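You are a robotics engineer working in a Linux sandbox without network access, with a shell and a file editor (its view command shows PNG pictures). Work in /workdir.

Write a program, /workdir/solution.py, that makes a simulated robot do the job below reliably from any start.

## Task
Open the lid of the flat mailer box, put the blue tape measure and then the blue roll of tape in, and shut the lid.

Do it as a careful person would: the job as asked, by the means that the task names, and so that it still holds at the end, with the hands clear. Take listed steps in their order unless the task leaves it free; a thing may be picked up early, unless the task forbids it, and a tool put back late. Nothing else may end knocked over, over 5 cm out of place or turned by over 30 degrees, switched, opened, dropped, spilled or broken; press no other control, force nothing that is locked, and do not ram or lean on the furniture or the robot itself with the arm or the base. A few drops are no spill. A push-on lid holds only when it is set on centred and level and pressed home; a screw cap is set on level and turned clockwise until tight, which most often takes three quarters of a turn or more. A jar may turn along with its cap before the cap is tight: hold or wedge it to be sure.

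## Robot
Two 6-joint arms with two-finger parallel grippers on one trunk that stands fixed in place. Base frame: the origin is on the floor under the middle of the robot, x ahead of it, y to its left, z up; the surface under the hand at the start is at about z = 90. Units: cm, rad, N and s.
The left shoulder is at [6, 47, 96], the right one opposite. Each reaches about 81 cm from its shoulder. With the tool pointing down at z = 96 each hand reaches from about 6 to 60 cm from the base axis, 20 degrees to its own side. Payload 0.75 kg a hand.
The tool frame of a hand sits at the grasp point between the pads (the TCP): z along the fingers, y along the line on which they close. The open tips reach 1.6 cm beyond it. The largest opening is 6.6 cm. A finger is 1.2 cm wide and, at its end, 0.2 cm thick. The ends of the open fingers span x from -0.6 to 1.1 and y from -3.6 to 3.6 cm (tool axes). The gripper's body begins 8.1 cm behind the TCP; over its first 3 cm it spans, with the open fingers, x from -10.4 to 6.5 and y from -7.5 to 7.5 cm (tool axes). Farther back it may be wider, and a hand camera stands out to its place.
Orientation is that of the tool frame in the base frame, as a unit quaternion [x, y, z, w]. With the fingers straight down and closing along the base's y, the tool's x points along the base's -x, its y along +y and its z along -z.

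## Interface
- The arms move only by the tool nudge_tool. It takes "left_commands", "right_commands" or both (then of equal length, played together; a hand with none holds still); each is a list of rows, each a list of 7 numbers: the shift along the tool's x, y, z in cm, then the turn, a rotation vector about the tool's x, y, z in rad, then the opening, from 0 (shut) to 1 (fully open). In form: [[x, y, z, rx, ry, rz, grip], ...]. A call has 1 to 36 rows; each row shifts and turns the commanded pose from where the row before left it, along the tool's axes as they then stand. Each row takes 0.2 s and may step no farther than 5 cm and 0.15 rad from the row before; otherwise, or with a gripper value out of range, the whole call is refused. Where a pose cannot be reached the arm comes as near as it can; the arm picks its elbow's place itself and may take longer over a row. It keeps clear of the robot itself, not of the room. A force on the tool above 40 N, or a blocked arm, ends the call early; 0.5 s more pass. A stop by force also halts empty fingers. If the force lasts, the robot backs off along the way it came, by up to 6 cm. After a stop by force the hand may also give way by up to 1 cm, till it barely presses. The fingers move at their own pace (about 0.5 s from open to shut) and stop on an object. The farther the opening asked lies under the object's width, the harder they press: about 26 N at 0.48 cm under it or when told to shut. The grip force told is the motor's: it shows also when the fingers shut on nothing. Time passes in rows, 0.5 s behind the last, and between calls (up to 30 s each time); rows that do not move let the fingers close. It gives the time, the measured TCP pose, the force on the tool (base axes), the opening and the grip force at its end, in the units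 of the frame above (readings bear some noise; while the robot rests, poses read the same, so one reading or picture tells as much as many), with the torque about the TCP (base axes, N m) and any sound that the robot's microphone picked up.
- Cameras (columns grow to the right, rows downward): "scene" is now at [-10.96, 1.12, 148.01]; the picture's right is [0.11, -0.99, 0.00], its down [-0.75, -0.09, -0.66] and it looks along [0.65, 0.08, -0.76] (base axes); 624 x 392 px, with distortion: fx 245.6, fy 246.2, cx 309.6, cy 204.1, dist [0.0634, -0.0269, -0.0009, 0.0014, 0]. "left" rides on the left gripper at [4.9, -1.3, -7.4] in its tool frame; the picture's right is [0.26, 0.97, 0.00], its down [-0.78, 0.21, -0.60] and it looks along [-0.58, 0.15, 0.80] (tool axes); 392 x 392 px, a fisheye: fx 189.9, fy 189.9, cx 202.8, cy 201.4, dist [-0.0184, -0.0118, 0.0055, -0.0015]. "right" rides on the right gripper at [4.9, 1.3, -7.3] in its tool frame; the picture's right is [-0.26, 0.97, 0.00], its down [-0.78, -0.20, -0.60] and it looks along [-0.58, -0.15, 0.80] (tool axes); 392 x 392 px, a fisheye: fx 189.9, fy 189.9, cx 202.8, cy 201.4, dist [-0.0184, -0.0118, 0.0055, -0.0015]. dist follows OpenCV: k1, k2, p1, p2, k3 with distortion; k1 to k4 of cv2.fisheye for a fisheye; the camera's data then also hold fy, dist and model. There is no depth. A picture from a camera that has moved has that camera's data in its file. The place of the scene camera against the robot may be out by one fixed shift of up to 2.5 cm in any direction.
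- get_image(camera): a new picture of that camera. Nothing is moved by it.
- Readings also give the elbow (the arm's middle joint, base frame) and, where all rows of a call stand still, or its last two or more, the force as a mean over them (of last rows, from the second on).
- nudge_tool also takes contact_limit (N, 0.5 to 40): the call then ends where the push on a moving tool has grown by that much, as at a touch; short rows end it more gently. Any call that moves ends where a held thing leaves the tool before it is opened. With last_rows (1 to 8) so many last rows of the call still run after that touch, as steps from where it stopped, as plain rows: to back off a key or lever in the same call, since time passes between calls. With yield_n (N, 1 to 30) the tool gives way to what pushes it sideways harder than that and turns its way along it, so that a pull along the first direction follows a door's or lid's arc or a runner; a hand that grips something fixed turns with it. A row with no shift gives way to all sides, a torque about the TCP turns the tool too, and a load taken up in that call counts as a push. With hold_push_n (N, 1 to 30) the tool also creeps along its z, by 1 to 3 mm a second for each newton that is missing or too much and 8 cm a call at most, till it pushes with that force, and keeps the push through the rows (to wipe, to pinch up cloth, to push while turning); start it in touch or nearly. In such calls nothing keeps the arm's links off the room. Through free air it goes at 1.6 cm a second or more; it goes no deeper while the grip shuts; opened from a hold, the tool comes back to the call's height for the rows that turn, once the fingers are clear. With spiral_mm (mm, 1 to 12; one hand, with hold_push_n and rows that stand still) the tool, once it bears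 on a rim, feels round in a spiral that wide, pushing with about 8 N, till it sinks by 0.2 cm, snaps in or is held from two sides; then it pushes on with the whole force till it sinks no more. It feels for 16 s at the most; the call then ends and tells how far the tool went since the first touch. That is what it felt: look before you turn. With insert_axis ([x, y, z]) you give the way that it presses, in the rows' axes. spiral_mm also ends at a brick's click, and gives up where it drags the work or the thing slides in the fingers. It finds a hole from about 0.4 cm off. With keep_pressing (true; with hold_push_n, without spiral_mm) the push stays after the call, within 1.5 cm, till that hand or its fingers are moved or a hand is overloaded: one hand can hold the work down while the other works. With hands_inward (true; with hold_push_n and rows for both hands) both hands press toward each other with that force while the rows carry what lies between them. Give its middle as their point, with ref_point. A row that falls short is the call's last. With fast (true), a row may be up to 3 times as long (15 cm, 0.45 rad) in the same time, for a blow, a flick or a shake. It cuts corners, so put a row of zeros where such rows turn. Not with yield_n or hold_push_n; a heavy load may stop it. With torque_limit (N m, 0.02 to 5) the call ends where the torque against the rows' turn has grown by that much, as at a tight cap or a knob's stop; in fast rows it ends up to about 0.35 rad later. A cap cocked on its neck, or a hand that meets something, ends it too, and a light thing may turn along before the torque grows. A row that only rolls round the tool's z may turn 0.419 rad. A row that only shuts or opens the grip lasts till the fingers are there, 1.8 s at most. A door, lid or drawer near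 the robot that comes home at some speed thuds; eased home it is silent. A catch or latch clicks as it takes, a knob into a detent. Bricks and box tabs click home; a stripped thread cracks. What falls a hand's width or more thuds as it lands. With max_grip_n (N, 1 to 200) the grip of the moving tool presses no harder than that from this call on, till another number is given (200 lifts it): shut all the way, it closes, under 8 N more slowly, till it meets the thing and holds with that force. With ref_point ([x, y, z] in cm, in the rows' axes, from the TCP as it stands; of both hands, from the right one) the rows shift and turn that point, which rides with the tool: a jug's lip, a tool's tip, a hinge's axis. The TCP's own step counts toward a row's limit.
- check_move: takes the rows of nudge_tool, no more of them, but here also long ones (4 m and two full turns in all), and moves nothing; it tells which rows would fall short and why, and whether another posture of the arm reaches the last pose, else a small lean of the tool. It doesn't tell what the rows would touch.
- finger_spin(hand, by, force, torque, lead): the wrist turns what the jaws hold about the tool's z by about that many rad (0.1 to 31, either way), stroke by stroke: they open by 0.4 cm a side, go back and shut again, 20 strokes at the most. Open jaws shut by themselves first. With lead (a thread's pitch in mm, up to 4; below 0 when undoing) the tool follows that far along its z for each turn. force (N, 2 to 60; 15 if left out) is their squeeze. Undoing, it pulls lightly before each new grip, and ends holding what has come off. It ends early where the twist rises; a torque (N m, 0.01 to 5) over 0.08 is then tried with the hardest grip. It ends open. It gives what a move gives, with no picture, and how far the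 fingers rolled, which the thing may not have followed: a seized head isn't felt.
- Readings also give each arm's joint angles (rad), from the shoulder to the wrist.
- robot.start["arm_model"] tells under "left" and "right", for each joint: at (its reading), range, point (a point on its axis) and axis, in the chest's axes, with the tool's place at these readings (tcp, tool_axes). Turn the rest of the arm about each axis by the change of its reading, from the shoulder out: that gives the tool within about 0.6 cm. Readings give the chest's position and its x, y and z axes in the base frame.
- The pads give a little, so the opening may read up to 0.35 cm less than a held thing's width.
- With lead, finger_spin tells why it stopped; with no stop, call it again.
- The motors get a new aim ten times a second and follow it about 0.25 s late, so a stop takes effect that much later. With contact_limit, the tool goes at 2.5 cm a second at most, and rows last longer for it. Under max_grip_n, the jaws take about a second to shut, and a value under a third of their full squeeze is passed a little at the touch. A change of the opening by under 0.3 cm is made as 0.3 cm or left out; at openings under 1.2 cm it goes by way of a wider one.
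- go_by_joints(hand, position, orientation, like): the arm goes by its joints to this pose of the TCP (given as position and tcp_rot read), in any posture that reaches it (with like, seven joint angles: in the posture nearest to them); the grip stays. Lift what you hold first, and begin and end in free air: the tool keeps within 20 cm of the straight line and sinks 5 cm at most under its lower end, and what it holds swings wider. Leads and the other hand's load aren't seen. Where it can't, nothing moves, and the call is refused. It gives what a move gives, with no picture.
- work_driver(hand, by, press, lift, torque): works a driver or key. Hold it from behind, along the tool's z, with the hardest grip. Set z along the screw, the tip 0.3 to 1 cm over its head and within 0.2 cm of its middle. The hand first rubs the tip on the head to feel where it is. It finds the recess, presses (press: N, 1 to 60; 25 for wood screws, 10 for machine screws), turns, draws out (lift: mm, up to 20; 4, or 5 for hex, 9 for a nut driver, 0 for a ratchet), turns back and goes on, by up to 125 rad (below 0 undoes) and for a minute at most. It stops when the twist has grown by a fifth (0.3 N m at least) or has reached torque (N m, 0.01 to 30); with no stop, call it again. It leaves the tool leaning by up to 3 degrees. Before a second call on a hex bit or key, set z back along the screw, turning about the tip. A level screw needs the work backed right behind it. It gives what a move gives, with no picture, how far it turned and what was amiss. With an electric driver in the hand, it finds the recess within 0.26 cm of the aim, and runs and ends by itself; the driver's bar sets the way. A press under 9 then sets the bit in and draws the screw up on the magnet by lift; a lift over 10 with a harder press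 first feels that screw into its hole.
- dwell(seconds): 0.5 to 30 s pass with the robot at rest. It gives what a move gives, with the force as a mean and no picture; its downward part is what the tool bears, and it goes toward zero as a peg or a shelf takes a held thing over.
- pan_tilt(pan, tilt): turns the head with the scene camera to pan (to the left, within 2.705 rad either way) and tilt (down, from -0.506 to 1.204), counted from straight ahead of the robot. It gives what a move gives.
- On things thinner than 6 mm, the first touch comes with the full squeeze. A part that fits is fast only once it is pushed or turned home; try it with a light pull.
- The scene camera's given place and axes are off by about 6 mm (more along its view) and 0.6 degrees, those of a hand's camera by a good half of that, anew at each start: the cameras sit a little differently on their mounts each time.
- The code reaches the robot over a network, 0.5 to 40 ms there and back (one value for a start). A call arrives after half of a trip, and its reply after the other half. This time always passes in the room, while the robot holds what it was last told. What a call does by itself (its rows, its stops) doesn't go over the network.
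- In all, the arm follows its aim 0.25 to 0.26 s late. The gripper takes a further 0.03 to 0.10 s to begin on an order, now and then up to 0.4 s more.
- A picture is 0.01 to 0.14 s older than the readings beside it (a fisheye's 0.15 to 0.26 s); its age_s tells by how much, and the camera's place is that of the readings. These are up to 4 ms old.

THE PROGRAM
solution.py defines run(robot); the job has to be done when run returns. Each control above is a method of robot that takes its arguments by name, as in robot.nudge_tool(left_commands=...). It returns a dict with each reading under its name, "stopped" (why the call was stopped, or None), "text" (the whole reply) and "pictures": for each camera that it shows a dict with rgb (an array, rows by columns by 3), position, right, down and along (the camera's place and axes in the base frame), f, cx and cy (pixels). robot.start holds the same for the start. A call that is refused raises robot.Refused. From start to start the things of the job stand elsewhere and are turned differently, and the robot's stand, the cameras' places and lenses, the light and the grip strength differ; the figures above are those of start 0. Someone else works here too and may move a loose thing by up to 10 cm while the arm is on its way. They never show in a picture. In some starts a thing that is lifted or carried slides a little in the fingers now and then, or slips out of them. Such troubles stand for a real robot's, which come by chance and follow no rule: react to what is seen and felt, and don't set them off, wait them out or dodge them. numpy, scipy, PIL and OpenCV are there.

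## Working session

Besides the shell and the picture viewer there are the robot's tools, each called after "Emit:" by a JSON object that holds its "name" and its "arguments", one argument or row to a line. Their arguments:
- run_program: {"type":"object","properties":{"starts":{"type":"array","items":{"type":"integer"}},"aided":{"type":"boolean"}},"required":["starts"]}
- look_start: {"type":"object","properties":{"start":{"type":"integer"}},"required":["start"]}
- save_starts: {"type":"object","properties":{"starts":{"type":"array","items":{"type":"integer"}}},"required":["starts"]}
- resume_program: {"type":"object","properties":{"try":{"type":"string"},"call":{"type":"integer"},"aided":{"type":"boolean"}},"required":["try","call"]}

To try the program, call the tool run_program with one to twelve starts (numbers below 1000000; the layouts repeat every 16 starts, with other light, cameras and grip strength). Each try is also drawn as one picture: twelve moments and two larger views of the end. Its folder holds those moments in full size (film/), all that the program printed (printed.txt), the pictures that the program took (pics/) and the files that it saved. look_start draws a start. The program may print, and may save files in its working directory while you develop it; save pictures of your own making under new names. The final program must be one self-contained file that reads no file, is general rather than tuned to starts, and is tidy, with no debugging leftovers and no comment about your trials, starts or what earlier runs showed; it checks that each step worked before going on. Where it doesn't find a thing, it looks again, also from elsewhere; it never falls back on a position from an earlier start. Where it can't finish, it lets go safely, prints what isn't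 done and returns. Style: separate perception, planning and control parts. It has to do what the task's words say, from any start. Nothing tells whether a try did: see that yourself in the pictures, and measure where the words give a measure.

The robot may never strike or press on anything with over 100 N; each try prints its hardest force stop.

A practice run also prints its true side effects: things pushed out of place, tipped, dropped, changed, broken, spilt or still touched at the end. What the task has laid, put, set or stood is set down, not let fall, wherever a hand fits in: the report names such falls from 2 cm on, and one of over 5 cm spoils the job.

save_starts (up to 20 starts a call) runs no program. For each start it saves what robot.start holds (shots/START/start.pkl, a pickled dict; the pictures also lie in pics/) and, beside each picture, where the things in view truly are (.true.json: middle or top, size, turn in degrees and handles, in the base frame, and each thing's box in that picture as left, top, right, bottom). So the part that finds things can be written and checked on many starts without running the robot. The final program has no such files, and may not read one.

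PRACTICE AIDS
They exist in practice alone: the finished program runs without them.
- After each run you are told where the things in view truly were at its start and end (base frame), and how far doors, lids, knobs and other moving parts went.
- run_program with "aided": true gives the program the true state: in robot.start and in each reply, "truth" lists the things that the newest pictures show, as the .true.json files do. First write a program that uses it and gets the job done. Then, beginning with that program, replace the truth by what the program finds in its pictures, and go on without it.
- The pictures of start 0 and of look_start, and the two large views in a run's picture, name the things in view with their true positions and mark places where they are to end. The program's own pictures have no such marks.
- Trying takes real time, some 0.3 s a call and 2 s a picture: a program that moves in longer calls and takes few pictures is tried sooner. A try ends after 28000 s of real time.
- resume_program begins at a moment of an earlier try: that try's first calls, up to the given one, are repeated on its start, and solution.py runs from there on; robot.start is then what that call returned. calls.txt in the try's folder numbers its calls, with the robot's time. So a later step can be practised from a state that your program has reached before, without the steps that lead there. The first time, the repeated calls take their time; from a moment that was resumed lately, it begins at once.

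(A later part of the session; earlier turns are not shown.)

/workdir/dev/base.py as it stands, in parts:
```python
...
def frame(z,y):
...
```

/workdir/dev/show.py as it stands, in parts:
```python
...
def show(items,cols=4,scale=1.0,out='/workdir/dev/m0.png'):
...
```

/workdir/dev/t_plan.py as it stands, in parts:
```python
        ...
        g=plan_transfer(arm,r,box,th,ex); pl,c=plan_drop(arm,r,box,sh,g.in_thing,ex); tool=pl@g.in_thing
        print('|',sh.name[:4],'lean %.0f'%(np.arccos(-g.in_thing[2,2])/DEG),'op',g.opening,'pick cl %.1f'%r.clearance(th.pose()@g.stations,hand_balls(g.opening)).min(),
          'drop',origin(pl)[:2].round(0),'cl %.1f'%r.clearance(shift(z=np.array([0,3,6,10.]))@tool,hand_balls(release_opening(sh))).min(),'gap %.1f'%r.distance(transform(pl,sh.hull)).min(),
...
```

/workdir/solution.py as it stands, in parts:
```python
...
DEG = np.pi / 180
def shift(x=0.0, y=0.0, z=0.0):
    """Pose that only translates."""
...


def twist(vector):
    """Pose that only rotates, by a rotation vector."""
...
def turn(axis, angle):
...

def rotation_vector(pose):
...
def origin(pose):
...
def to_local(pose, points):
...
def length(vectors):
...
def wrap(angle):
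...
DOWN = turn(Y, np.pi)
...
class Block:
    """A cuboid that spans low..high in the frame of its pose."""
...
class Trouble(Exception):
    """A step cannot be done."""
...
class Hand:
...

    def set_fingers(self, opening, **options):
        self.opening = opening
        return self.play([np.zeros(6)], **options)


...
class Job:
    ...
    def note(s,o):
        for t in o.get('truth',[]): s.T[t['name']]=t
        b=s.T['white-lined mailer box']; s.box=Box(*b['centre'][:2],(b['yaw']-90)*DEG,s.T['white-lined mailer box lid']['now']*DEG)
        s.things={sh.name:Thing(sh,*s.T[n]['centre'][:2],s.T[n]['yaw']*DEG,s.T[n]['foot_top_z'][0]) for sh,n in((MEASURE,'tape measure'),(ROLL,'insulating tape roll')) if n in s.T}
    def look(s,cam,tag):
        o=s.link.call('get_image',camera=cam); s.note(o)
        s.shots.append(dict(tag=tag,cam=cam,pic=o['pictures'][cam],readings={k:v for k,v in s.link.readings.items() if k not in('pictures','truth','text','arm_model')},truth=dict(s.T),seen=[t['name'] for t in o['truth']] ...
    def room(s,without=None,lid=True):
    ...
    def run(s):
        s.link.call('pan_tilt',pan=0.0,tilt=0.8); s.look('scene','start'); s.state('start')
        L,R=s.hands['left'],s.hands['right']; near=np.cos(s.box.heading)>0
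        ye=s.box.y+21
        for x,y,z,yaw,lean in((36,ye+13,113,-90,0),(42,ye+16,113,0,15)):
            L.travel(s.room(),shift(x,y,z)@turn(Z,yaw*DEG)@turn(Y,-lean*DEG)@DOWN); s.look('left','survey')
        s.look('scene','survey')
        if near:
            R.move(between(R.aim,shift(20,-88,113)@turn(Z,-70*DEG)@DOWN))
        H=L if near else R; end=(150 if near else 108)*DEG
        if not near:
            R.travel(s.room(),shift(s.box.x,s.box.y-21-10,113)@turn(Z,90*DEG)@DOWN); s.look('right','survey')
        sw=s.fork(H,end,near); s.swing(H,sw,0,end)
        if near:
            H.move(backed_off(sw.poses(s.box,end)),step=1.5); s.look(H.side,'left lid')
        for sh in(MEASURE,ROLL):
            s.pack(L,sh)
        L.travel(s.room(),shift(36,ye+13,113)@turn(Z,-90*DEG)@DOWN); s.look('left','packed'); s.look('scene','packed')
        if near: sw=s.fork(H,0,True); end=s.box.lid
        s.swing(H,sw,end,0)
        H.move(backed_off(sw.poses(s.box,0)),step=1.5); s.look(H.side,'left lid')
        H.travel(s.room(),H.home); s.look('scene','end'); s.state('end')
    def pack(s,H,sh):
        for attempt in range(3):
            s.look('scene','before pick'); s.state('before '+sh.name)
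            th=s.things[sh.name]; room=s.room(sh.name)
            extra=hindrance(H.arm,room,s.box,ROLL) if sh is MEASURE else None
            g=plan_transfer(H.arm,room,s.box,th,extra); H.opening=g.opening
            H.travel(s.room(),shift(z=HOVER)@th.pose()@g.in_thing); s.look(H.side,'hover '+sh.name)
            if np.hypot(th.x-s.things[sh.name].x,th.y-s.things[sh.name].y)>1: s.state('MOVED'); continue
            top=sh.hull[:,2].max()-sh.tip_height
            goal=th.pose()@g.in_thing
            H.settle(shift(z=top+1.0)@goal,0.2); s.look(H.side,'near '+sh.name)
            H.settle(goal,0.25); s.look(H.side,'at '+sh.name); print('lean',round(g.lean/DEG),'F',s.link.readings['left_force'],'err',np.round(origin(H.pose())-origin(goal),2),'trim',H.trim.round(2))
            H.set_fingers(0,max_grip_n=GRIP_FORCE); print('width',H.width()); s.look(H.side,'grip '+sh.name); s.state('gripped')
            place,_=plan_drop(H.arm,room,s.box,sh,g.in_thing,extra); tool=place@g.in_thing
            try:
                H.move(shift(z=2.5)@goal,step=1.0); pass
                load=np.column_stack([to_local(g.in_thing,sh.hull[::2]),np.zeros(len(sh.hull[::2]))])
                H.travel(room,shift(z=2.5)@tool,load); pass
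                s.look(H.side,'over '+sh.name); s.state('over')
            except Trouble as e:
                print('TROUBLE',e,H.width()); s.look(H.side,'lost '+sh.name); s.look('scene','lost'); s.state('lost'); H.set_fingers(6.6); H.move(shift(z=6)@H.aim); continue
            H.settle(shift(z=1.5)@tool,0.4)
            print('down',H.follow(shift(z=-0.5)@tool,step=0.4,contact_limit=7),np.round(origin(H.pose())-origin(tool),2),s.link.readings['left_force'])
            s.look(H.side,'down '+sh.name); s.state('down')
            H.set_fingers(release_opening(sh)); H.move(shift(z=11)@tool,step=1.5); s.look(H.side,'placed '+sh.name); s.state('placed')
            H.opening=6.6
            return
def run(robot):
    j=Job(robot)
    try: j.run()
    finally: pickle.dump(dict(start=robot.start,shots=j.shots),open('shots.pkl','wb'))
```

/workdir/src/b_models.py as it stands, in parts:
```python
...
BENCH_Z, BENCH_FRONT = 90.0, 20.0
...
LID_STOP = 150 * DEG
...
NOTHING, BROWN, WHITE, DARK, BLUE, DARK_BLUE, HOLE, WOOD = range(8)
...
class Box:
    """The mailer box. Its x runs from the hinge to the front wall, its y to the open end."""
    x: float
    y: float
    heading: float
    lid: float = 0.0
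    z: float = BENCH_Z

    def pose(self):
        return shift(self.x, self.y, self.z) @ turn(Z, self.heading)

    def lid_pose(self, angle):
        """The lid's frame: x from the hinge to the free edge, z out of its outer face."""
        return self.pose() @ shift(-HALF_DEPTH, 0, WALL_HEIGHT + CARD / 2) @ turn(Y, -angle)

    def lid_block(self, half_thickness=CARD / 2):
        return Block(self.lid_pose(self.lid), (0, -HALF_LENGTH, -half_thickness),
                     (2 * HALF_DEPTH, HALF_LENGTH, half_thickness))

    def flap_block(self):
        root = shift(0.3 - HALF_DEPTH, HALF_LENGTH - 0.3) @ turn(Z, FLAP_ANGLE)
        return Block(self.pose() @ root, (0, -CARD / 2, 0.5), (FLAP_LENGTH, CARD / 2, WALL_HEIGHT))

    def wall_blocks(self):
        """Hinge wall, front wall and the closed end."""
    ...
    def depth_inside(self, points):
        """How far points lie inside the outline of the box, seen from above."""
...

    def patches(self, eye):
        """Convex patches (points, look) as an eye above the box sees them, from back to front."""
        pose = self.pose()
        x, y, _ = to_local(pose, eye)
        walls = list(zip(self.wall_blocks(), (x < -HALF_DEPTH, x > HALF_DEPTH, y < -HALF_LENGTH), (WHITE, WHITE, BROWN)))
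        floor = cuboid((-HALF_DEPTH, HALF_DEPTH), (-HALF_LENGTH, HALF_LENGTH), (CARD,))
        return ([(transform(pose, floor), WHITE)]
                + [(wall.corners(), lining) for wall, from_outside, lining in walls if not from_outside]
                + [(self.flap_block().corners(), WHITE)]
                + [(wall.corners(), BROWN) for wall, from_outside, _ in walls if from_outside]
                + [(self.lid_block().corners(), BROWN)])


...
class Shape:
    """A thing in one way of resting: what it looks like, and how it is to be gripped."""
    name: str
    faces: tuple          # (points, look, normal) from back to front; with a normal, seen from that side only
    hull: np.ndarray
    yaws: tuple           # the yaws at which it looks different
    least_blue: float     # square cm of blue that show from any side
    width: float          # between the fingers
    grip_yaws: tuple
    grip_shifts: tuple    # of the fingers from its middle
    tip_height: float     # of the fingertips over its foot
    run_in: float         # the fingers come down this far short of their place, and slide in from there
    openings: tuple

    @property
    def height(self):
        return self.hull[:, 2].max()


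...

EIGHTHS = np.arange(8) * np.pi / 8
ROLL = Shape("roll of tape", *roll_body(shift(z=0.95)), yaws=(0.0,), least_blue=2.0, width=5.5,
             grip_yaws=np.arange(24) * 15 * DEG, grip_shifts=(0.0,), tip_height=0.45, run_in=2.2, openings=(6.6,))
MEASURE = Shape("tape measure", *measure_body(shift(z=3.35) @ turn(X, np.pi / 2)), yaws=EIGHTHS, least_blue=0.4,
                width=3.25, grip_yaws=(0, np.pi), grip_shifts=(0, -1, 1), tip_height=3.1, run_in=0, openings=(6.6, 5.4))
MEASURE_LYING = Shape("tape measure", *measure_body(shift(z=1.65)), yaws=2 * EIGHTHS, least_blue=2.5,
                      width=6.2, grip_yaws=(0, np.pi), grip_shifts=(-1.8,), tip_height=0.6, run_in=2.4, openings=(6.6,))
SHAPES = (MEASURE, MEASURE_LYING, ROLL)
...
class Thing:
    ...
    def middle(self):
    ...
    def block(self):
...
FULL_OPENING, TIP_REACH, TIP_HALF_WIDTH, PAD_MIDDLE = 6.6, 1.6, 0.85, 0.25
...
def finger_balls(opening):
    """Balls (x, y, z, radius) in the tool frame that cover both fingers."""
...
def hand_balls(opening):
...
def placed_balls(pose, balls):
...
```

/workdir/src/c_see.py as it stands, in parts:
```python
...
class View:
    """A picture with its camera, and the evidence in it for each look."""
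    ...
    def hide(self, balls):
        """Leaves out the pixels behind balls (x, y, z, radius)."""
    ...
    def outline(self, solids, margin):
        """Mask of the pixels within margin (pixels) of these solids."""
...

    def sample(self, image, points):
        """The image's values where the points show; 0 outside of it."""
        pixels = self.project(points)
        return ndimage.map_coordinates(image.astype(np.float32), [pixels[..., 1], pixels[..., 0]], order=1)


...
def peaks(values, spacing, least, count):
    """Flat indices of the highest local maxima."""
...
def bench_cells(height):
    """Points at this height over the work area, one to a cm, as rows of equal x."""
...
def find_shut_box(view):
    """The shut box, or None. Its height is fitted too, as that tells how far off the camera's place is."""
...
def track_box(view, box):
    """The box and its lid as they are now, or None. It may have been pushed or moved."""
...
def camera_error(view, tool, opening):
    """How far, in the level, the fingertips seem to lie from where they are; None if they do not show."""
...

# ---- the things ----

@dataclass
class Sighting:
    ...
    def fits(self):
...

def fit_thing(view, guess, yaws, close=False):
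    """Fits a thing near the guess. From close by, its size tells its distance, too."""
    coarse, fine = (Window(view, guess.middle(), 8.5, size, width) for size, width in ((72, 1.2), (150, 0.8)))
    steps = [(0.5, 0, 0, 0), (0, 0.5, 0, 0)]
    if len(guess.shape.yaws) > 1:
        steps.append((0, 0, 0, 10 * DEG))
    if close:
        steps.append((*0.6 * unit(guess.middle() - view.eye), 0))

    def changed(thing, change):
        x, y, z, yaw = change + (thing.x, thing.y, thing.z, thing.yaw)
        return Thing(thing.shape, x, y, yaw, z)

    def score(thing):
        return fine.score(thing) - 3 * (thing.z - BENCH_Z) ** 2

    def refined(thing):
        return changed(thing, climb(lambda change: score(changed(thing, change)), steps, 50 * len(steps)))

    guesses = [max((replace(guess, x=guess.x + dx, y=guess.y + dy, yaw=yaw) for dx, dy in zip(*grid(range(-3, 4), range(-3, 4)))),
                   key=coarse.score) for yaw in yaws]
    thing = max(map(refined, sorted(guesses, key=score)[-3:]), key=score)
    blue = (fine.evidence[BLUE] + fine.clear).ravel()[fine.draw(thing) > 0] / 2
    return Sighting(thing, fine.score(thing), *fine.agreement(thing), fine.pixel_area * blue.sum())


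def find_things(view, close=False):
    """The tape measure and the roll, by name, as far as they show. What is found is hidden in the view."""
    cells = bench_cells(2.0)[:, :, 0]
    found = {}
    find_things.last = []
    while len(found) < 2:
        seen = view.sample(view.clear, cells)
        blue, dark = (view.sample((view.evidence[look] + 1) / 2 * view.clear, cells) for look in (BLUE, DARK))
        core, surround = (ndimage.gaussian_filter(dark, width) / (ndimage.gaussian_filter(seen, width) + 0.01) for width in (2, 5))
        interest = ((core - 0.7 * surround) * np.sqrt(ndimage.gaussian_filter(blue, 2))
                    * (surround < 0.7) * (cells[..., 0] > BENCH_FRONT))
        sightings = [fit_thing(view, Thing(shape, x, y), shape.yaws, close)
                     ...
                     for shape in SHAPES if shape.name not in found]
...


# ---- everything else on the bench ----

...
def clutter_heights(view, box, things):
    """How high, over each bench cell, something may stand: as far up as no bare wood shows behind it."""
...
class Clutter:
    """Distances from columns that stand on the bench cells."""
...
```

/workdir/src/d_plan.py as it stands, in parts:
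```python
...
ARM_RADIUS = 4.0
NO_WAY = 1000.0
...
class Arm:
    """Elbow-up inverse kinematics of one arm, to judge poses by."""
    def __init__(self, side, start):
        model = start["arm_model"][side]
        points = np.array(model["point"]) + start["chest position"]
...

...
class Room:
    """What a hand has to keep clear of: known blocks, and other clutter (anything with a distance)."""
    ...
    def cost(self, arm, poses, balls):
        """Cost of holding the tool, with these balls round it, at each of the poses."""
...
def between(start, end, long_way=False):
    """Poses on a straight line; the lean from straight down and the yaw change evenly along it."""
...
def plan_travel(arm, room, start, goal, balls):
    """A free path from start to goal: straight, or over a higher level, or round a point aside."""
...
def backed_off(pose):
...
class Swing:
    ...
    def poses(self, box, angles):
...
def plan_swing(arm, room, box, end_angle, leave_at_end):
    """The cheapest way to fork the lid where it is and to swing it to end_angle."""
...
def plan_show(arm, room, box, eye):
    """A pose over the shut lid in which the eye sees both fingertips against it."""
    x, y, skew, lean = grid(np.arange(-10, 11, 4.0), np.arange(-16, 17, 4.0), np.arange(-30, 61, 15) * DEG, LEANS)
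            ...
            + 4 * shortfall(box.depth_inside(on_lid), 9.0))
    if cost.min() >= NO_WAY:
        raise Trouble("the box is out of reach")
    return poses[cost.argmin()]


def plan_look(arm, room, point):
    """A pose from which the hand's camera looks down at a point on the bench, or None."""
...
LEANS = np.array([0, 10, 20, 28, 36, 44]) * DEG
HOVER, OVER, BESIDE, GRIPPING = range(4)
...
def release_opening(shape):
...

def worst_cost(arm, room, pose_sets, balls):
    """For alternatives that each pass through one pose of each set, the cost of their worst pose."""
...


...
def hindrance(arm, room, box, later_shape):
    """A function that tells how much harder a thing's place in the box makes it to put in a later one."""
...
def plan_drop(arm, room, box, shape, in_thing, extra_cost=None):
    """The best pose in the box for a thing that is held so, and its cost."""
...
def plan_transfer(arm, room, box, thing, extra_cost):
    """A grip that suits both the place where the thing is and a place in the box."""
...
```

```bash
cd /workdir && python - <<'EOF'
p='src/b_models.py'; s=open(p).read()
s=s.replace("EIGHTHS = np.arange(8) * np.pi / 8","EIGHTHS = np.arange(-4, 4) * np.pi / 8")
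s=s.replace("yaws=(0.0,), least_blue=2.0","yaws=np.zeros(1), least_blue=2.0")
s=s.replace("    yaws: tuple           # the yaws at which it looks different","    yaws: np.ndarray      # the yaws at which it looks different")
s=s.replace('''    def patches(self, eye):
        """Convex patches (points, look) as an eye above''','''    def holds(self, thing):
        return self.depth_inside(thing.middle()) > 1.5

    def is_near(self, other):
        return (np.hypot(self.x - other.x, self.y - other.y) < 2.5 and abs(self.heading - other.heading) < 6 * DEG
                and abs(self.lid - other.lid) < 10 * DEG)

    def patches(self, eye):
        """Convex patches (points, look) as an eye above''')
s=s.replace('''    def patches(self, eye):
        return [(points, look) for points, look, normal in placed''','''    def is_near(self, other):
        return (self.shape is other.shape and np.hypot(self.x - other.x, self.y - other.y) < 1.6
                and abs(wrap(self.yaw - other.yaw)) < 15 * DEG)

    def patches(self, eye):
        return [(points, look) for points, look, normal in placed''')
open(p,'w').write(s)

p='src/c_see.py'; s=open(p).read()
s=s.replace("def fit_thing(view, guess, yaws, close=False):","def fit_thing(view, guess, close=False):")
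s=s.replace("key=coarse.score) for yaw in yaws]","key=coarse.score) for yaw in guess.yaw + guess.shape.yaws]")
old=s[s.index('def find_things('):s.index('# ---- everything else on the bench')]
new='''def find_things(view, names, close=False):
    """Sightings of the named things, by name, as far as they show. What is found is hidden in the view."""
    cells = bench_cells(2.0)[:, :, 0]
    found = {}
    while len(found) < len(names):
        seen = view.sample(view.clear, cells)
        blue, dark = (view.sample((view.evidence[look] + 1) / 2 * view.clear, cells) for look in (BLUE, DARK))
        core, surround = (ndimage.gaussian_filter(dark, width) / (ndimage.gaussian_filter(seen, width) + 0.01) for width in (2, 5))
        interest = ((core - 0.7 * surround) * np.sqrt(ndimage.gaussian_filter(blue, 2))
                    * (surround < 0.7) * (cells[..., 0] > BENCH_FRONT))
        sightings = [fit_thing(view, Thing(shape, x, y), close)
                     for x, y, _ in cells.reshape(-1, 3)[peaks(interest, 5, 0.005, 3)]
                     for shape in SHAPES if shape.name in names and shape.name not in found]
        best = best_sure(sightings)
        if best is None:
            break
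        best = best_sure([best, fit_thing(view, best.thing, close)])
        found[best.thing.shape.name] = best
        view.cover([best.thing])
    return found


def best_sure(sightings):
    return max(filter(Sighting.sure, sightings), key=lambda sighting: sighting.score, default=None)


'''
s=s.replace(old,new)
s=s.replace('''    def sample(self, image, points):''','''    def cover(self, solids, margin=1):
        """Leaves out the pixels of these solids."""
        self.clear[self.outline(solids, margin)] = 0

    def sample(self, image, points):''')
open(p,'w').write(s)
EOF
cat > src/e_control.py <<'EOF'
# ======================================================================================
# Control
# ======================================================================================

MAX_ROWS = 36
GRIP_FORCE = 22.0


class Link:
    """The robot together with its latest readings."""

    def __init__(self, robot):
        self.robot = robot
        self.start = robot.start
        self.readings = dict(robot.start)

    def call(self, control, **arguments):
        try:
            reply = getattr(self.robot, control)(**arguments)
        except self.robot.Refused as refusal:
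            raise Trouble(f"{control} was refused: {refusal}") from refusal
        self.readings.update(reply)
        return reply

    def picture(self, camera):
        return self.call("get_image", camera=camera)["pictures"][camera]


class Hand:
    """Moves one hand along poses given in the base frame."""

    def __init__(self, link, side):
        self.link, self.side = link, side
        self.arm = Arm(side, link.start)
        self.home = self.aim = self.pose()
        self.trim = np.zeros(3)
        self.opening = FULL_OPENING

    def reading(self, name):
        return np.array(self.link.readings[f"{self.side}_{name}"])

    def pose(self):
        pose = shift(*self.reading("position"))
        pose[:3, :3] = Rotation.from_quat(self.reading("tcp_rot")).as_matrix()
        return pose

    def width(self):
        return float(self.reading("width"))

    def balls(self):
        """Balls that cover the hand and the arm where they are now."""
        pose = self.pose()
        joints = [origin(pose @ shift(z=-self.arm.hand)), self.reading("elbow"), self.arm.shoulder]
        links = np.vstack([np.linspace(a, b, 10) for a, b in zip(joints, joints[1:])])
        return np.vstack([placed_balls(pose, hand_balls(self.width())), np.column_stack([links, np.full(len(links), ARM_RADIUS)])])

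    def play(self, rows, **options):
        commands = [[*map(float, row), self.opening / FULL_OPENING] for row in rows]
        return self.link.call("nudge_tool", **{f"{self.side}_commands": commands}, **options)

    def follow(self, path, step=2.5, **options):
        """Goes through the poses at up to step cm a row. Returns why it was stopped, or None."""
        rows, aims = [], []
        aim = self.aim
        for pose in shift(*self.trim) @ np.reshape(path, (-1, 4, 4)):
            change = np.linalg.inv(aim) @ pose
            spin = rotation_vector(change)
            count = int(max(length(origin(change)) / step, length(spin) / 0.13)) + 1
            for k in range(count):
                move = twist(-spin * k / count)[:3, :3] @ origin(change) / count
                rows.append([*move, *spin / count])
                aim = aim @ shift(*move) @ twist(spin / count)
                aims.append(aim)
        for first in range(0, len(rows), MAX_ROWS):
            batch = rows[first:first + MAX_ROWS]
            reply = self.play(batch, **options)
            self.aim = aims[first + len(batch) - 1]
            why = reply["stopped"] or ("out of reach" if "out of reach" in reply["text"] else None)
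            if why:
                self.aim, self.trim = self.pose(), np.zeros(3)
                return why
        return None

    def move(self, path, **options):
        why = self.follow(path, **options)
        if why:
            raise Trouble(f"the {self.side} hand was stopped: {why}")

    def goal(self):
        """Where the hand was last told to be."""
        return shift(*-self.trim) @ self.aim

    def rise(self, by):
        self.move(shift(z=by) @ self.goal(), step=1.2)

    def travel(self, room, goal, load=np.empty((0, 4))):
        """Goes to the goal by a free way; load are the balls round a thing in the hand."""
        if np.allclose(goal, self.goal(), atol=0.01):
            return
        balls = np.vstack([hand_balls(max(self.width(), self.opening)), load])
        path = plan_travel(self.arm, room, self.goal(), goal, balls)
        self.trim = np.zeros(3)
        self.move(path)

    def settle(self, goal, tolerance=0.3, weights=(1, 1, 1)):
        """Goes to a goal nearby and takes out what the soft joints leave of the way."""
        self.move(goal, step=1.5)
        for _ in range(3):
            error = (origin(goal) - origin(self.pose())) * weights
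            if length(error) < tolerance:
                break
            self.trim = np.clip(self.trim + 0.8 * error, -2, 2)
            self.move(goal, step=1.5)

    def lower(self, goal, limits, slack):
        """Goes down to the goal by touch. A stop over slack above it may be mere friction, and is tried more firmly.

        Returns whether the hand came down that far.
        """
        for limit in limits:
            self.follow(goal, step=0.4, contact_limit=limit)
            if self.pose()[2, 3] < goal[2, 3] + slack:
                return True
        return False

    def set_fingers(self, opening, **options):
        self.opening = opening
        self.play([np.zeros(6)], **options)

    def holds(self, shape):
        return self.opening == 0 and abs(self.width() - shape.width) < 0.9


EOF
cat > src/f_job.py <<'EOF'
# ======================================================================================
# The job
# ======================================================================================

ORDER = (MEASURE.name, ROLL.name)
HEAD_POSES = ((0.0, 0.8), (0.4, 0.8), (-0.4, 0.8), (0.0, 1.05))
LID_HELD, LID_OPEN, LID_SHUT = 107 * DEG, 85 * DEG, 4 * DEG
OUT_OF_THE_WAY = shift(20, -88, 113) @ turn(Z, -70 * DEG) @ DOWN


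class Watch:
    """Takes the pictures, and keeps up to date what is known of the bench."""

    def __init__(self, link, hands):
        self.link, self.hands = link, hands
        self.offset = np.zeros(3)
        self.box = self.overview = self.clutter = None
        self.things, self.in_overview, self.packed = {}, [], set()

    def wanted(self):
        return [name for name in ORDER if name not in self.packed]

    def scene_view(self):
        view = View(self.link.picture("scene"), self.offset)
        for hand in self.hands:
            view.hide(hand.balls())
        return view

    def hand_view(self, hand):
        self.link.call("dwell", seconds=0.5)
        view = View(self.link.picture(hand.side))
        view.hide(placed_balls(hand.pose(), finger_balls(hand.width())))
        view.cover([self.things[name] for name in self.packed])
        return view

    def turn_head(self, pan, tilt):
        self.link.call("pan_tilt", pan=pan, tilt=tilt)

    def find_box(self):
        for head_pose in HEAD_POSES:
            self.turn_head(*head_pose)
            box = find_shut_box(self.scene_view())
            if box:
                self.offset[2] += BENCH_Z - box.z
                self.box = replace(box, z=BENCH_Z)
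                return
        raise Trouble("the box is not to be seen")

    def calibrate(self, hand):
        """Corrects the scene camera's place by the fingertips that are shown to it. Returns whether it saw them."""
        error = camera_error(View(self.link.picture("scene"), self.offset), hand.pose(), hand.width())
        if error is not None:
            self.offset -= error
            self.box = replace(self.box, x=self.box.x - error[0], y=self.box.y - error[1])
        return error is not None

    def follow_box(self):
        for _ in range(2):
            box = track_box(self.scene_view(), self.box)
            if box:
                self.box = box
                return box
        raise Trouble("lost sight of the box")

    def survey(self):
        """Looks over the bench for the things that are still to pack, and for what else stands there."""
        view = self.overview = self.scene_view()
        self.things = {name: self.things[name] for name in self.packed}
        view.cover(self.things.values(), margin=5)
        self.in_overview = [sighting.thing for sighting in find_things(view, self.wanted()).values()]
        self.note(self.in_overview)

    def note(self, things):
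        self.things.update({thing.shape.name: thing for thing in things})
        self.clutter = Clutter(clutter_heights(self.overview, self.box, [*self.in_overview, *self.things.values()]))

    def look_round(self, hand):
        """Notes the wanted things that the hand's camera shows."""
        self.note([sighting.thing for sighting in find_things(self.hand_view(hand), self.wanted(), close=True).values()])

    def look_closely(self, hand, expected):
        """The thing as the hand's camera shows it, where it is expected or elsewhere."""
        name = expected.shape.name
        view = self.hand_view(hand)
        sighting = fit_thing(view, expected, close=True)
        other = find_things(view, self.wanted(), close=True).get(name)
        if other and (not sighting.fits() or other.score > 1.2 * sighting.score):
            sighting = other
        if not sighting.fits():
            raise Trouble(f"the {name} is not where it was")
        self.note([sighting.thing])
        return sighting.thing

    def room(self, without=None, lid=True):
        """What is in a hand's way. Card behind the box looks like the bench, so that place is kept clear of anyway."""
        box = self.box
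        blocks = box.wall_blocks() + [box.flap_block()] + ([box.lid_block()] if lid else [])
        blocks.append(Block(shift(box.x, box.y, BENCH_Z), (20, -30, 0), (100, 25, 20)))
        return Room(blocks + [thing.block() for name, thing in self.things.items() if name != without], self.clutter)


class LidWork:
    """Opens and shuts the lid with the hand that is next to the box's open end."""

    def __init__(self, watch, hand, keeps_hold):
        self.watch, self.hand, self.keeps_hold = watch, hand, keeps_hold
        self.swing = None
        self.angle = 0.0

    def fork(self, end_angle, leave_at_end):
        """Slides the open fingers round the lid's edge."""
        watch, hand = self.watch, self.hand
        watch.follow_box()
        for _ in range(3):
            box = watch.box
            swing = plan_swing(hand.arm, watch.room(lid=False), box, end_angle, leave_at_end)
            hand.travel(watch.room(), backed_off(swing.poses(box, box.lid)))
            if watch.follow_box().is_near(box):
                self.swing, self.angle = swing, watch.box.lid
                hand.settle(backed_off(self.fork_pose()), 0.5)
                hand.settle(self.fork_pose(), 0.5)
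                return
        raise Trouble("the box does not stay where it is")

    def fork_pose(self):
        return self.swing.poses(self.watch.box, self.angle)

    def swing_to(self, end_angle):
        """Takes the lid along in stages, and follows the box if it slides."""
        angles = np.linspace(self.angle, end_angle, int(abs(end_angle - self.angle) / (3.5 * DEG)) + 2)[1:]
        for stage in np.array_split(angles, len(angles) // 9 + 1):
            self.hand.move(self.swing.poses(self.watch.box, stage))
            self.angle = stage[-1]
            if abs(self.watch.follow_box().lid - self.angle) > 25 * DEG:
                raise Trouble("the lid did not come along")

    def leave(self):
        if self.swing:
            self.swing = None
            self.hand.move(backed_off(self.hand.goal()), step=1.5)

    def bring_to(self, end_angle, leave_at_end, is_there):
        for _ in range(3):
            try:
                if not self.swing:
                    self.fork(end_angle, leave_at_end)
                self.swing_to(end_angle)
                if leave_at_end:
                    self.leave()
                if is_there(self.watch.follow_box().lid):
                    return
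            except Trouble as trouble:
                print(f"Trying the lid again: {trouble}.")
            self.leave()
        raise Trouble("the lid does not stay where it is put")

    def open(self):
        self.bring_to(LID_HELD if self.keeps_hold else LID_STOP, not self.keeps_hold, lambda angle: angle > LID_OPEN)

    def shut(self):
        self.bring_to(0.0, True, lambda angle: angle < LID_SHUT)


class Packing:
    """Takes things from the bench and sets them down in the open box."""

    def __init__(self, watch, hand):
        self.watch, self.hand = watch, hand

    def pack(self, name):
        for _ in range(6):
            try:
                thing = self.locate(name)
                if not self.watch.box.holds(thing):
                    thing = self.transfer(name)
                if self.watch.box.holds(thing):
                    self.watch.packed.add(name)
                    return
            except Trouble as trouble:
                print(f"Trying the {name} again: {trouble}.")
                self.withdraw()
        raise Trouble(f"the {name} could not be put in")

    def locate(self, name):
        """Looks for a thing with the scene camera, then from above with the hand's."""
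        watch, hand = self.watch, self.hand
        last_places = [watch.things[name].middle()] if name in watch.things else []
        last_places.append(origin(hand.pose()))
        hand.travel(watch.room(), hand.home)
        watch.follow_box()
        watch.survey()
        for point in last_places + search_points(watch.box):
            if name in watch.things:
                break
            pose = plan_look(hand.arm, watch.room(), point)
            if pose is not None:
                hand.travel(watch.room(), pose)
                watch.look_round(hand)
        if name not in watch.things:
            raise Trouble(f"the {name} is not to be seen")
        return watch.things[name]

    def transfer(self, name):
        """Brings a thing into the box, and returns it as it is seen afterwards."""
        watch, hand = self.watch, self.hand
        later = watch.wanted()[1:] and hindrance(hand.arm, watch.room(without=name), watch.box, ROLL)
        grip = self.reach_for(name, later)
        thing = watch.things[name]
        hand.settle(thing.pose() @ grip.in_thing, 0.25)
        hand.set_fingers(0, max_grip_n=GRIP_FORCE)
        if not hand.holds(thing.shape):
            raise Trouble(f"the fingers closed to {hand.width():.1f} cm")
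        watch.follow_box()
        room = watch.room(without=name)
        place, _ = plan_drop(hand.arm, room, watch.box, thing.shape, grip.in_thing, later)
        hand.rise(2.5)
        try:
            self.carry(room, thing.shape, grip, place)
        except Trouble:
            if hand.holds(thing.shape):
                self.carry(room, thing.shape, grip, thing.pose())
                self.set_down(thing.shape, grip, thing.pose())
            raise
        self.set_down(thing.shape, grip, place)
        hand.rise(10)
        return watch.look_closely(hand, Thing.at(thing.shape, place))

    def reach_for(self, name, later):
        """Brings the open fingers down beside a thing, looking again at each station. Returns the grip."""
        watch, hand = self.watch, self.hand
        for _ in range(4):
            planned = watch.things[name]
            grip = plan_transfer(hand.arm, watch.room(without=name), watch.box, planned, later)
            hand.opening = grip.opening
            hand.travel(watch.room(), planned.pose() @ grip.stations[HOVER])
            thing = watch.look_closely(hand, planned)
            if not thing.is_near(planned):
                continue
            hand.settle(thing.pose() @ grip.stations[OVER], 0.4)
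            thing = watch.look_closely(hand, thing)
            if not thing.is_near(planned):
                continue
            hand.settle(thing.pose() @ grip.stations[OVER], 0.25)
            if hand.lower(thing.pose() @ grip.stations[BESIDE], (15, 22), slack=1.0):
                if watch.look_closely(hand, thing).is_near(thing):
                    return grip
            hand.rise(6)
            watch.look_closely(hand, watch.things[name])
        raise Trouble(f"the fingers did not get round the {name}")

    def carry(self, room, shape, grip, place):
        above = shift(z=2.5) @ place @ grip.in_thing
        self.hand.travel(room, above, load_balls(shape, grip.in_thing))
        self.hand.settle(above, 0.4, weights=(1, 1, 0))
        if not self.hand.holds(shape):
            raise Trouble(f"the {shape.name} is no longer in the fingers")

    def set_down(self, shape, grip, place):
        self.hand.lower(shift(z=-1.0) @ place @ grip.in_thing, (7, 14), slack=1.8)
        self.hand.set_fingers(release_opening(shape))

    def withdraw(self):
        """Opens the fingers and takes the hand straight up, clear of the things."""
        self.hand.set_fingers(FULL_OPENING)
        self.hand.follow(shift(z=max(BENCH_Z + 13 - self.hand.pose()[2, 3], 0)) @ self.hand.goal(), step=1.2)


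class Job:
    def __init__(self, robot):
        link = Link(robot)
        self.left, self.right = Hand(link, "left"), Hand(link, "right")
        self.watch = Watch(link, (self.left, self.right))
        self.packing = Packing(self.watch, self.left)
        self.lid = None

    def steps(self):
        return [("find the box", self.prepare), ("open the lid", lambda: self.lid.open()),
                *[(f"put the {name} in", lambda name=name: self.packing.pack(name)) for name in ORDER],
                ("shut the lid", self.shut)]

    def prepare(self):
        """Finds the box, squares the scene camera with the hands and shares out the work."""
        watch, left = self.watch, self.left
        watch.find_box()
        watch.survey()
        for pose in plan_show(left.arm, watch.room(), watch.box, watch.overview.eye):
            left.travel(watch.room(), pose)
            if watch.calibrate(left):
                break
        else:
            raise Trouble("the scene camera does not show the fingertips")
        left.travel(watch.room(), left.home)
        watch.follow_box()
        watch.survey()
        if np.cos(watch.box.heading) > 0:
            self.right.move(between(self.right.goal(), OUT_OF_THE_WAY))
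            self.lid = LidWork(watch, left, keeps_hold=False)
        else:
            self.lid = LidWork(watch, self.right, keeps_hold=True)

    def shut(self):
        self.left.set_fingers(FULL_OPENING)
        self.left.travel(self.watch.room(), self.left.home)
        self.lid.shut()

    def stand_clear(self):
        """Lowers the lid if a hand still keeps it up, and takes the hands away."""
        if self.lid and self.lid.swing:
            self.shut()
        if self.lid:
            for hand in (self.left, self.lid.hand):
                hand.travel(self.watch.room(), hand.home)


def run(robot):
    job = Job(robot)
    steps = job.steps()
    try:
        while steps:
            steps[0][1]()
            steps.pop(0)
        print("Done: both things are in the box, and its lid is shut.")
    except Trouble as trouble:
        print(f"Stopped, as {trouble}. Not done: {', '.join(name for name, _ in steps)}.")
    try:
        job.stand_clear()
    except Trouble as trouble:
        print(f"The hands stay where they are, as {trouble}.")
EOF
python - <<'EOF'
p='/workdir/src/b_models.py'; s=open(p).read()
s=s.replace('''    z: float = BENCH_Z

    def pose(self):
        return shift(self.x, self.y, self.z) @ turn(Z, self.yaw)
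''','''    z: float = BENCH_Z

    @classmethod
    def at(cls, shape, pose):
        return cls(shape, pose[0, 3], pose[1, 3], np.arctan2(pose[1, 0], pose[0, 0]), pose[2, 3])

    def pose(self):
        return shift(self.x, self.y, self.z) @ turn(Z, self.yaw)
''')
open(p,'w').write(s)
p='/workdir/src/d_plan.py'; s=open(p).read()
s=s.replace('''    """A pose over the shut lid in which the eye sees both fingertips against it."""''','''    """Poses over the shut lid in which the eye sees both fingertips against it; one for each of some places."""''')
s=s.replace('''    if cost.min() >= NO_WAY:
        raise Trouble("the box is out of reach")
    return poses[cost.argmin()]
''','''    best = [np.argmin(cost + NO_WAY * (y != row)) for row in np.unique(y)]
    return [poses[index] for index in sorted(best, key=cost.item)[:3] if cost[index] < NO_WAY]
''')
s=s.replace('''# ---- the things ----

LEANS''','''def search_points(box):
    """Places to look at for a thing that is missing: in the box, and round about beside it."""
    return [np.array([box.x + ahead, box.y + aside, BENCH_Z]) for aside in (32, 10, -10, 48) for ahead in (-6, 8)]


# ---- the things ----

LEANS''')
s=s.replace('''def worst_cost(''','''def load_balls(shape, in_thing):
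    """A held thing's outline as balls in the tool frame."""
    points = to_local(in_thing, shape.hull[::2])
    return np.column_stack([points, np.zeros(len(points))])


def worst_cost(''')
open(p,'w').write(s)
EOF
cat > dev/log.py <<'EOF'


# ---------------- development logging ----------------
import pickle, time, traceback
np.set_printoptions(precision=1, suppress=True, linewidth=200)
_T, _SHOTS, _LOG, _TAG = {}, [], [], ['']
def _log(*a): _LOG.append(' '.join(str(x) for x in a))
def _tb():
    b = _T['white-lined mailer box']; return np.array([*b['centre'][:2], b['yaw'] - 90, _T['white-lined mailer box lid']['now']])
def _tt(name): return _T.get({'tape measure': 'tape measure', 'roll of tape': 'insulating tape roll'}[name])
_call = Link.call
def call(self, control, **a):
    r = _call(self, control, **a); self.n = getattr(self, 'n', 0) + 1
    for t in r.get('truth', []): _T[t['name']] = t
    if control == 'get_image':
        cam = a['camera']
        _SHOTS.append(dict(tag=_TAG[0], n=self.n, cam=cam, pic=r['pictures'][cam], truth=dict(_T), seen=[t['name'] for t in r.get('truth', [])], offset=_W[0].offset.copy(), box=_W[0].box and vars(_W[0].box).copy(),
            things={k: (SHAPES.index(v.shape), v.x, v.y, v.yaw, v.z) for k, v in _W[0].things.items()}, packed=set(_W[0].packed),
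            readings={k: v for k, v in self.readings.items() if k not in ('pictures', 'truth', 'text', 'arm_model')}))
    if r.get('stopped'): _log('  #%d STOP' % self.n, r['stopped'][:150], a.get('contact_limit', ''))
    return r
Link.call = call
_W = []
_init = Watch.__init__
def init(self, *a): _init(self, *a); _W.append(self)
Watch.__init__ = init
def _wrap(cls, name, after):
    f = getattr(cls, name)
    def g(self, *a, **k):
        _TAG[0] = name
        r = f(self, *a, **k); after(self, a, r); return r
    setattr(cls, name, g)
def _boxline(w):
    b = w.box; e = np.array([b.x, b.y, b.heading / DEG, b.lid / DEG]); s = str(e)
    if _T:
        d = e - _tb(); d[2] = (d[2] + 180) % 360 - 180; s += ' err %s' % d
    return s
def _thingline(t):
    s = '%s%s %s' % (t.shape.name[:4], 'L' if t.shape is MEASURE_LYING else '', np.array([t.x, t.y, t.z, t.yaw / DEG]))
    u = _tt(t.shape.name) if _T else None
    if u: s += ' err %s' % np.array([t.x - u['centre'][0], t.y - u['centre'][1], t.z - u['foot_top_z'][0], 0 if t.shape is ROLL else (t.yaw / DEG - u['yaw'] + 90) % 180 - 90])
    return s
def _n(): return '#%d s%d' % (_W[0].link.n, len(_SHOTS) - 1)
_wrap(Watch, 'find_box', lambda w, a, r: _log(_n(), 'find_box', _boxline(w), 'offset', w.offset))
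_wrap(Watch, 'calibrate', lambda w, a, r: _log(_n(), 'calibrate', r, _boxline(w), 'offset', w.offset))
_wrap(Watch, 'follow_box', lambda w, a, r: _log(_n(), 'box', _boxline(w)))
_wrap(Watch, 'survey', lambda w, a, r: _log(_n(), 'survey', *[_thingline(t) for t in w.in_overview]))
_wrap(Watch, 'look_round', lambda w, a, r: _log(_n(), 'round', *[_thingline(t) for t in w.things.values()]))
_wrap(Watch, 'look_closely', lambda w, a, r: _log(_n(), 'close', _thingline(r), 'hand', origin(a[0].pose())))
_wrap(Hand, 'lower', lambda h, a, r: _log(_n(), 'lower', r, origin(h.pose()) - origin(a[0]), h.reading('force')))
_wrap(Hand, 'set_fingers', lambda h, a, r: _log(_n(), 'fingers', a[0], h.width(), 'at', origin(h.pose()), 'lean %.0f' % (np.arccos(-h.pose()[2, 2]) / DEG)))
_wrap(LidWork, 'fork', lambda l, a, r: _log(_n(), 'forked', l.hand.side, l.swing.radius, l.swing.pitches / DEG, l.swing.slants / DEG))
_run = run
def run(robot):
    t0 = time.process_time()
    try: _run(robot)
    finally:
        open('log.txt', 'w').write('\n'.join(_LOG) + '\ncpu %.0f\n' % (time.process_time() - t0))
        pickle.dump(dict(start=robot.start, shots=_SHOTS), open('shots.pkl', 'wb'))
EOF
cat > build.sh <<'EOF'
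#!/bin/bash
# usage: build.sh [dev]
cd /workdir; cat src/*.py > solution.py; [ "$1" = dev ] && cat dev/log.py >> solution.py; python -c "import ast;ast.parse(open('solution.py').read())" && wc -l solution.py
EOF
chmod +x build.sh; ./build.sh dev; python -m pyflakes solution.py 2>/dev/null | head
```

```text
1523 solution.py
```

Emit:
{"name": "run_program", "arguments": {
  "starts": [0,1],
  "aided": true
}}

```text
start 0: the program ran to its end; ended at 277 s after 146 calls; force stops 0; side effects: none; picture: runs/006_start0/film.png
truly, at the start (base frame, cm): white-lined mailer box lid middle [40.6, -5.4, 99.0], turned to -0.0 degrees (shut 0.0, open 150.0); tape measure middle [39.1, 37.8, 93.3], turned -23.0 degrees; white-lined mailer box middle [40.6, -5.4, 94.4], turned -92.0 degrees; insulating tape roll middle [34.7, 22.1, 90.9], turned -128.0 degrees; staple gun lever middle [59.8, 35.6, 103.2], turned to -0.0 degrees (shut 0.0, open 22.0); white-lined mailer box end flap middle [51.5, -29.0, 94.6], turned to 43.0 degrees (shut 0.0, open 120.0); tape gun middle [47.6, -69.9, 93.3], turned -86.0 degrees; cable reel fourth socket flap middle [61.8, 64.4, 106.4], turned to 0.0 degrees (shut 0.0, open 95.0); tape gun tape roll middle [54.8, -63.8, 92.8], turned to 0.1 degrees (shut 0.0, open 360.0); staple gun middle [59.5, 33.6, 96.1], turned -99.0 degrees; cable reel first socket flap middle [65.4, 60.3, 109.6], turned to 0.0 degrees (shut 0.0, open 95.0); cable reel third socket flap middle [63.8, 62.0, 100.9], turned to -0.0 degrees (shut 0.0, open 95.0); cable reel second socket flap middle [67.5, 58.0, 104.1], turned to -0.0 degrees (shut 0.0, open 95.0); tape gun pressure roller middle [52.0, -75.3, 93.6], turned to -0.0 degrees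 (shut 0.0, open 360.0); staple gun magazine slider middle [57.9, 23.4, 91.6], slid to 0.0 (shut 0.0, open 9.0); tape gun middle [68.8, -48.6, 93.3], turned -112.0 degrees
truly, at the end (base frame, cm): white-lined mailer box lid middle [40.6, -5.4, 99.0], turned to -0.0 degrees (shut 0.0, open 150.0); tape measure middle [47.6, 3.4, 93.7], turned -37.0 degrees; white-lined mailer box middle [40.6, -5.4, 94.4], turned -92.0 degrees; insulating tape roll middle [38.4, 4.6, 91.3], turned -149.0 degrees; staple gun lever middle [59.8, 35.6, 103.2], turned to -0.0 degrees (shut 0.0, open 22.0); white-lined mailer box end flap middle [51.4, -29.1, 94.6], turned to 43.0 degrees (shut 0.0, open 120.0); tape gun middle [47.6, -69.9, 93.3], turned -86.0 degrees; cable reel fourth socket flap middle [61.8, 64.4, 106.4], turned to 0.0 degrees (shut 0.0, open 95.0); tape gun tape roll middle [54.8, -63.8, 92.8], turned to 0.1 degrees (shut 0.0, open 360.0); cable reel first socket flap middle [65.4, 60.3, 109.6], turned to 0.0 degrees (shut 0.0, open 95.0); staple gun middle [59.5, 33.6, 96.1], turned -99.0 degrees; cable reel third socket flap middle [63.8, 62.0, 100.9], turned to -0.0 degrees (shut 0.0, open 95.0); cable reel second socket flap middle [67.5, 58.0, 104.1], turned to -0.0 degrees (shut 0.0, open 95.0); tape gun pressure roller middle [52.0, -75.3, 93.6], turned to -0.0 degrees (shut 0.0, open 360.0); staple gun magazine slider middle [57.9, 23.4, 91.6], slid to 0.0 (shut 0.0, open 9.0); tape gun middle [68.8, -48.6, 93.3], turned -112.0 degrees
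truly, parts that move: white-lined mailer box lid turns from 0 (shut) to 150 (open) degrees: -0 at the start, -0 to 101.3 on the way, -0 at the end; staple gun lever turns from 0 (shut) to 22 (open) degrees: -0 at the start, -0 to -0 on the way, -0 at the end; white-lined mailer box end flap turns from 0 (shut) to 120 (open) degrees: 43 at the start, 43 to 43 on the way, 43 at the end; cable reel fourth socket flap turns from 0 (shut) to 95 (open) degrees: 0 at the start, 0 to 0 on the way, 0 at the end; tape gun tape roll turns from 0 (shut) to 360 (open) degrees: 0.1 at the start, 0.1 to 0.1 on the way, 0.1 at the end; cable reel first socket flap turns from 0 (shut) to 95 (open) degrees: 0 at the start, 0 to 0 on the way, 0 at the end; cable reel third socket flap turns from 0 (shut) to 95 (open) degrees: -0 at the start, -0 to -0 on the way, -0 at the end; cable reel second socket flap turns from 0 (shut) to 95 (open) degrees: -0 at the start, -0 to -0 on the way, -0 at the end
Done: both things are in the box, and its lid is shut.

start 1: the program ran to its end; ended at 218 s after 107 calls; force stops 0; side effects: none; picture: runs/006_start1/film.png
truly, at the start (base frame, cm): white-lined mailer box lid middle [42.8, -4.5, 99.0], turned to -0.0 degrees (shut 0.0, open 150.0); tape measure middle [33.9, 31.7, 93.3], turned 115.0 degrees; white-lined mailer box middle [42.8, -4.5, 94.4], turned 87.0 degrees; insulating tape roll middle [43.9, 31.7, 90.9], turned -40.0 degrees; staple gun lever middle [54.8, 35.6, 103.2], turned to -0.0 degrees (shut 0.0, open 22.0); cable reel fourth socket flap middle [56.8, 64.4, 106.4], turned to 0.0 degrees (shut 0.0, open 95.0); cable reel first socket flap middle [60.4, 60.3, 109.6], turned to 0.0 degrees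 (shut 0.0, open 95.0); tape gun middle [42.6, -69.9, 93.3], turned -86.0 degrees; staple gun middle [54.5, 33.6, 96.1], turned -99.0 degrees; tape gun tape roll middle [49.8, -63.8, 92.8], turned to 0.1 degrees (shut 0.0, open 360.0); white-lined mailer box end flap middle [32.4, 19.4, 94.6], turned to 43.0 degrees (shut 0.0, open 120.0); cable reel third socket flap middle [58.8, 62.0, 100.9], turned to -0.0 degrees (shut 0.0, open 95.0); cable reel second socket flap middle [62.5, 58.0, 104.1], turned to -0.0 degrees (shut 0.0, open 95.0); tape gun middle [63.8, -48.6, 93.3], turned -112.0 degrees; staple gun magazine slider middle [52.9, 23.4, 91.6], slid to 0.0 (shut 0.0, open 9.0); cable reel drum middle [65.4, 66.3, 105.2], turned to 0.0 degrees (shut 0.0, open 360.0)
truly, at the end (base frame, cm): white-lined mailer box lid middle [42.6, -4.7, 99.0], turned to -0.0 degrees (shut 0.0, open 150.0); tape measure middle [37.4, -4.4, 93.7], turned 101.0 degrees; white-lined mailer box middle [42.6, -4.7, 94.4], turned 87.0 degrees; insulating tape roll middle [45.1, 5.3, 91.3], turned -35.0 degrees; staple gun lever middle [54.8, 35.6, 103.2], turned to -0.0 degrees (shut 0.0, open 22.0); marker cap middle [42.8, -86.0, 91.0], turned -84.0 degrees; sachet middle [42.8, -94.5, 90.8]; cable reel fourth socket flap middle [56.8, 64.4, 106.4], turned to 0.0 degrees (shut 0.0, open 95.0); cable reel first socket flap middle [60.4, 60.3, 109.6], turned to 0.0 degrees (shut 0.0, open 95.0); staple gun middle [54.5, 33.6, 96.1], turned -99.0 degrees; tape gun middle [42.6, -69.9, 93.3], turned -86.0 degrees; white-lined mailer box end flap middle [32.2, 19.1, 94.6], turned to 43.0 degrees (shut 0.0, open 120.0); cable reel third socket flap middle [58.8, 62.0, 100.9], turned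 to -0.0 degrees (shut 0.0, open 95.0); tape gun pressure roller middle [47.0, -75.3, 93.6], turned to -0.0 degrees (shut 0.0, open 360.0); cable reel second socket flap middle [62.5, 58.0, 104.1], turned to -0.0 degrees (shut 0.0, open 95.0); sachet middle [36.4, -111.4, 90.8]
truly, parts that move: white-lined mailer box lid turns from 0 (shut) to 150 (open) degrees: -0 at the start, -0 to 150 on the way, -0 at the end; staple gun lever turns from 0 (shut) to 22 (open) degrees: -0 at the start, -0 to -0 on the way, -0 at the end; cable reel fourth socket flap turns from 0 (shut) to 95 (open) degrees: 0 at the start, 0 to 0 on the way, 0 at the end; cable reel first socket flap turns from 0 (shut) to 95 (open) degrees: 0 at the start, 0 to 0 on the way, 0 at the end; tape gun tape roll turns from 0 (shut) to 360 (open) degrees: 0.1 at the start, 0.1 to 0.1 on the way, 0.1 at the end; white-lined mailer box end flap turns from 0 (shut) to 120 (open) degrees: 43 at the start, 43 to 43 on the way, 43 at the end; cable reel third socket flap turns from 0 (shut) to 95 (open) degrees: -0 at the start, -0 to -0 on the way, -0 at the end; cable reel second socket flap turns from 0 (shut) to 95 (open) degrees: -0 at the start, -0 to -0 on the way, -0 at the end
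Done: both things are in the box, and its lid is shut.
```

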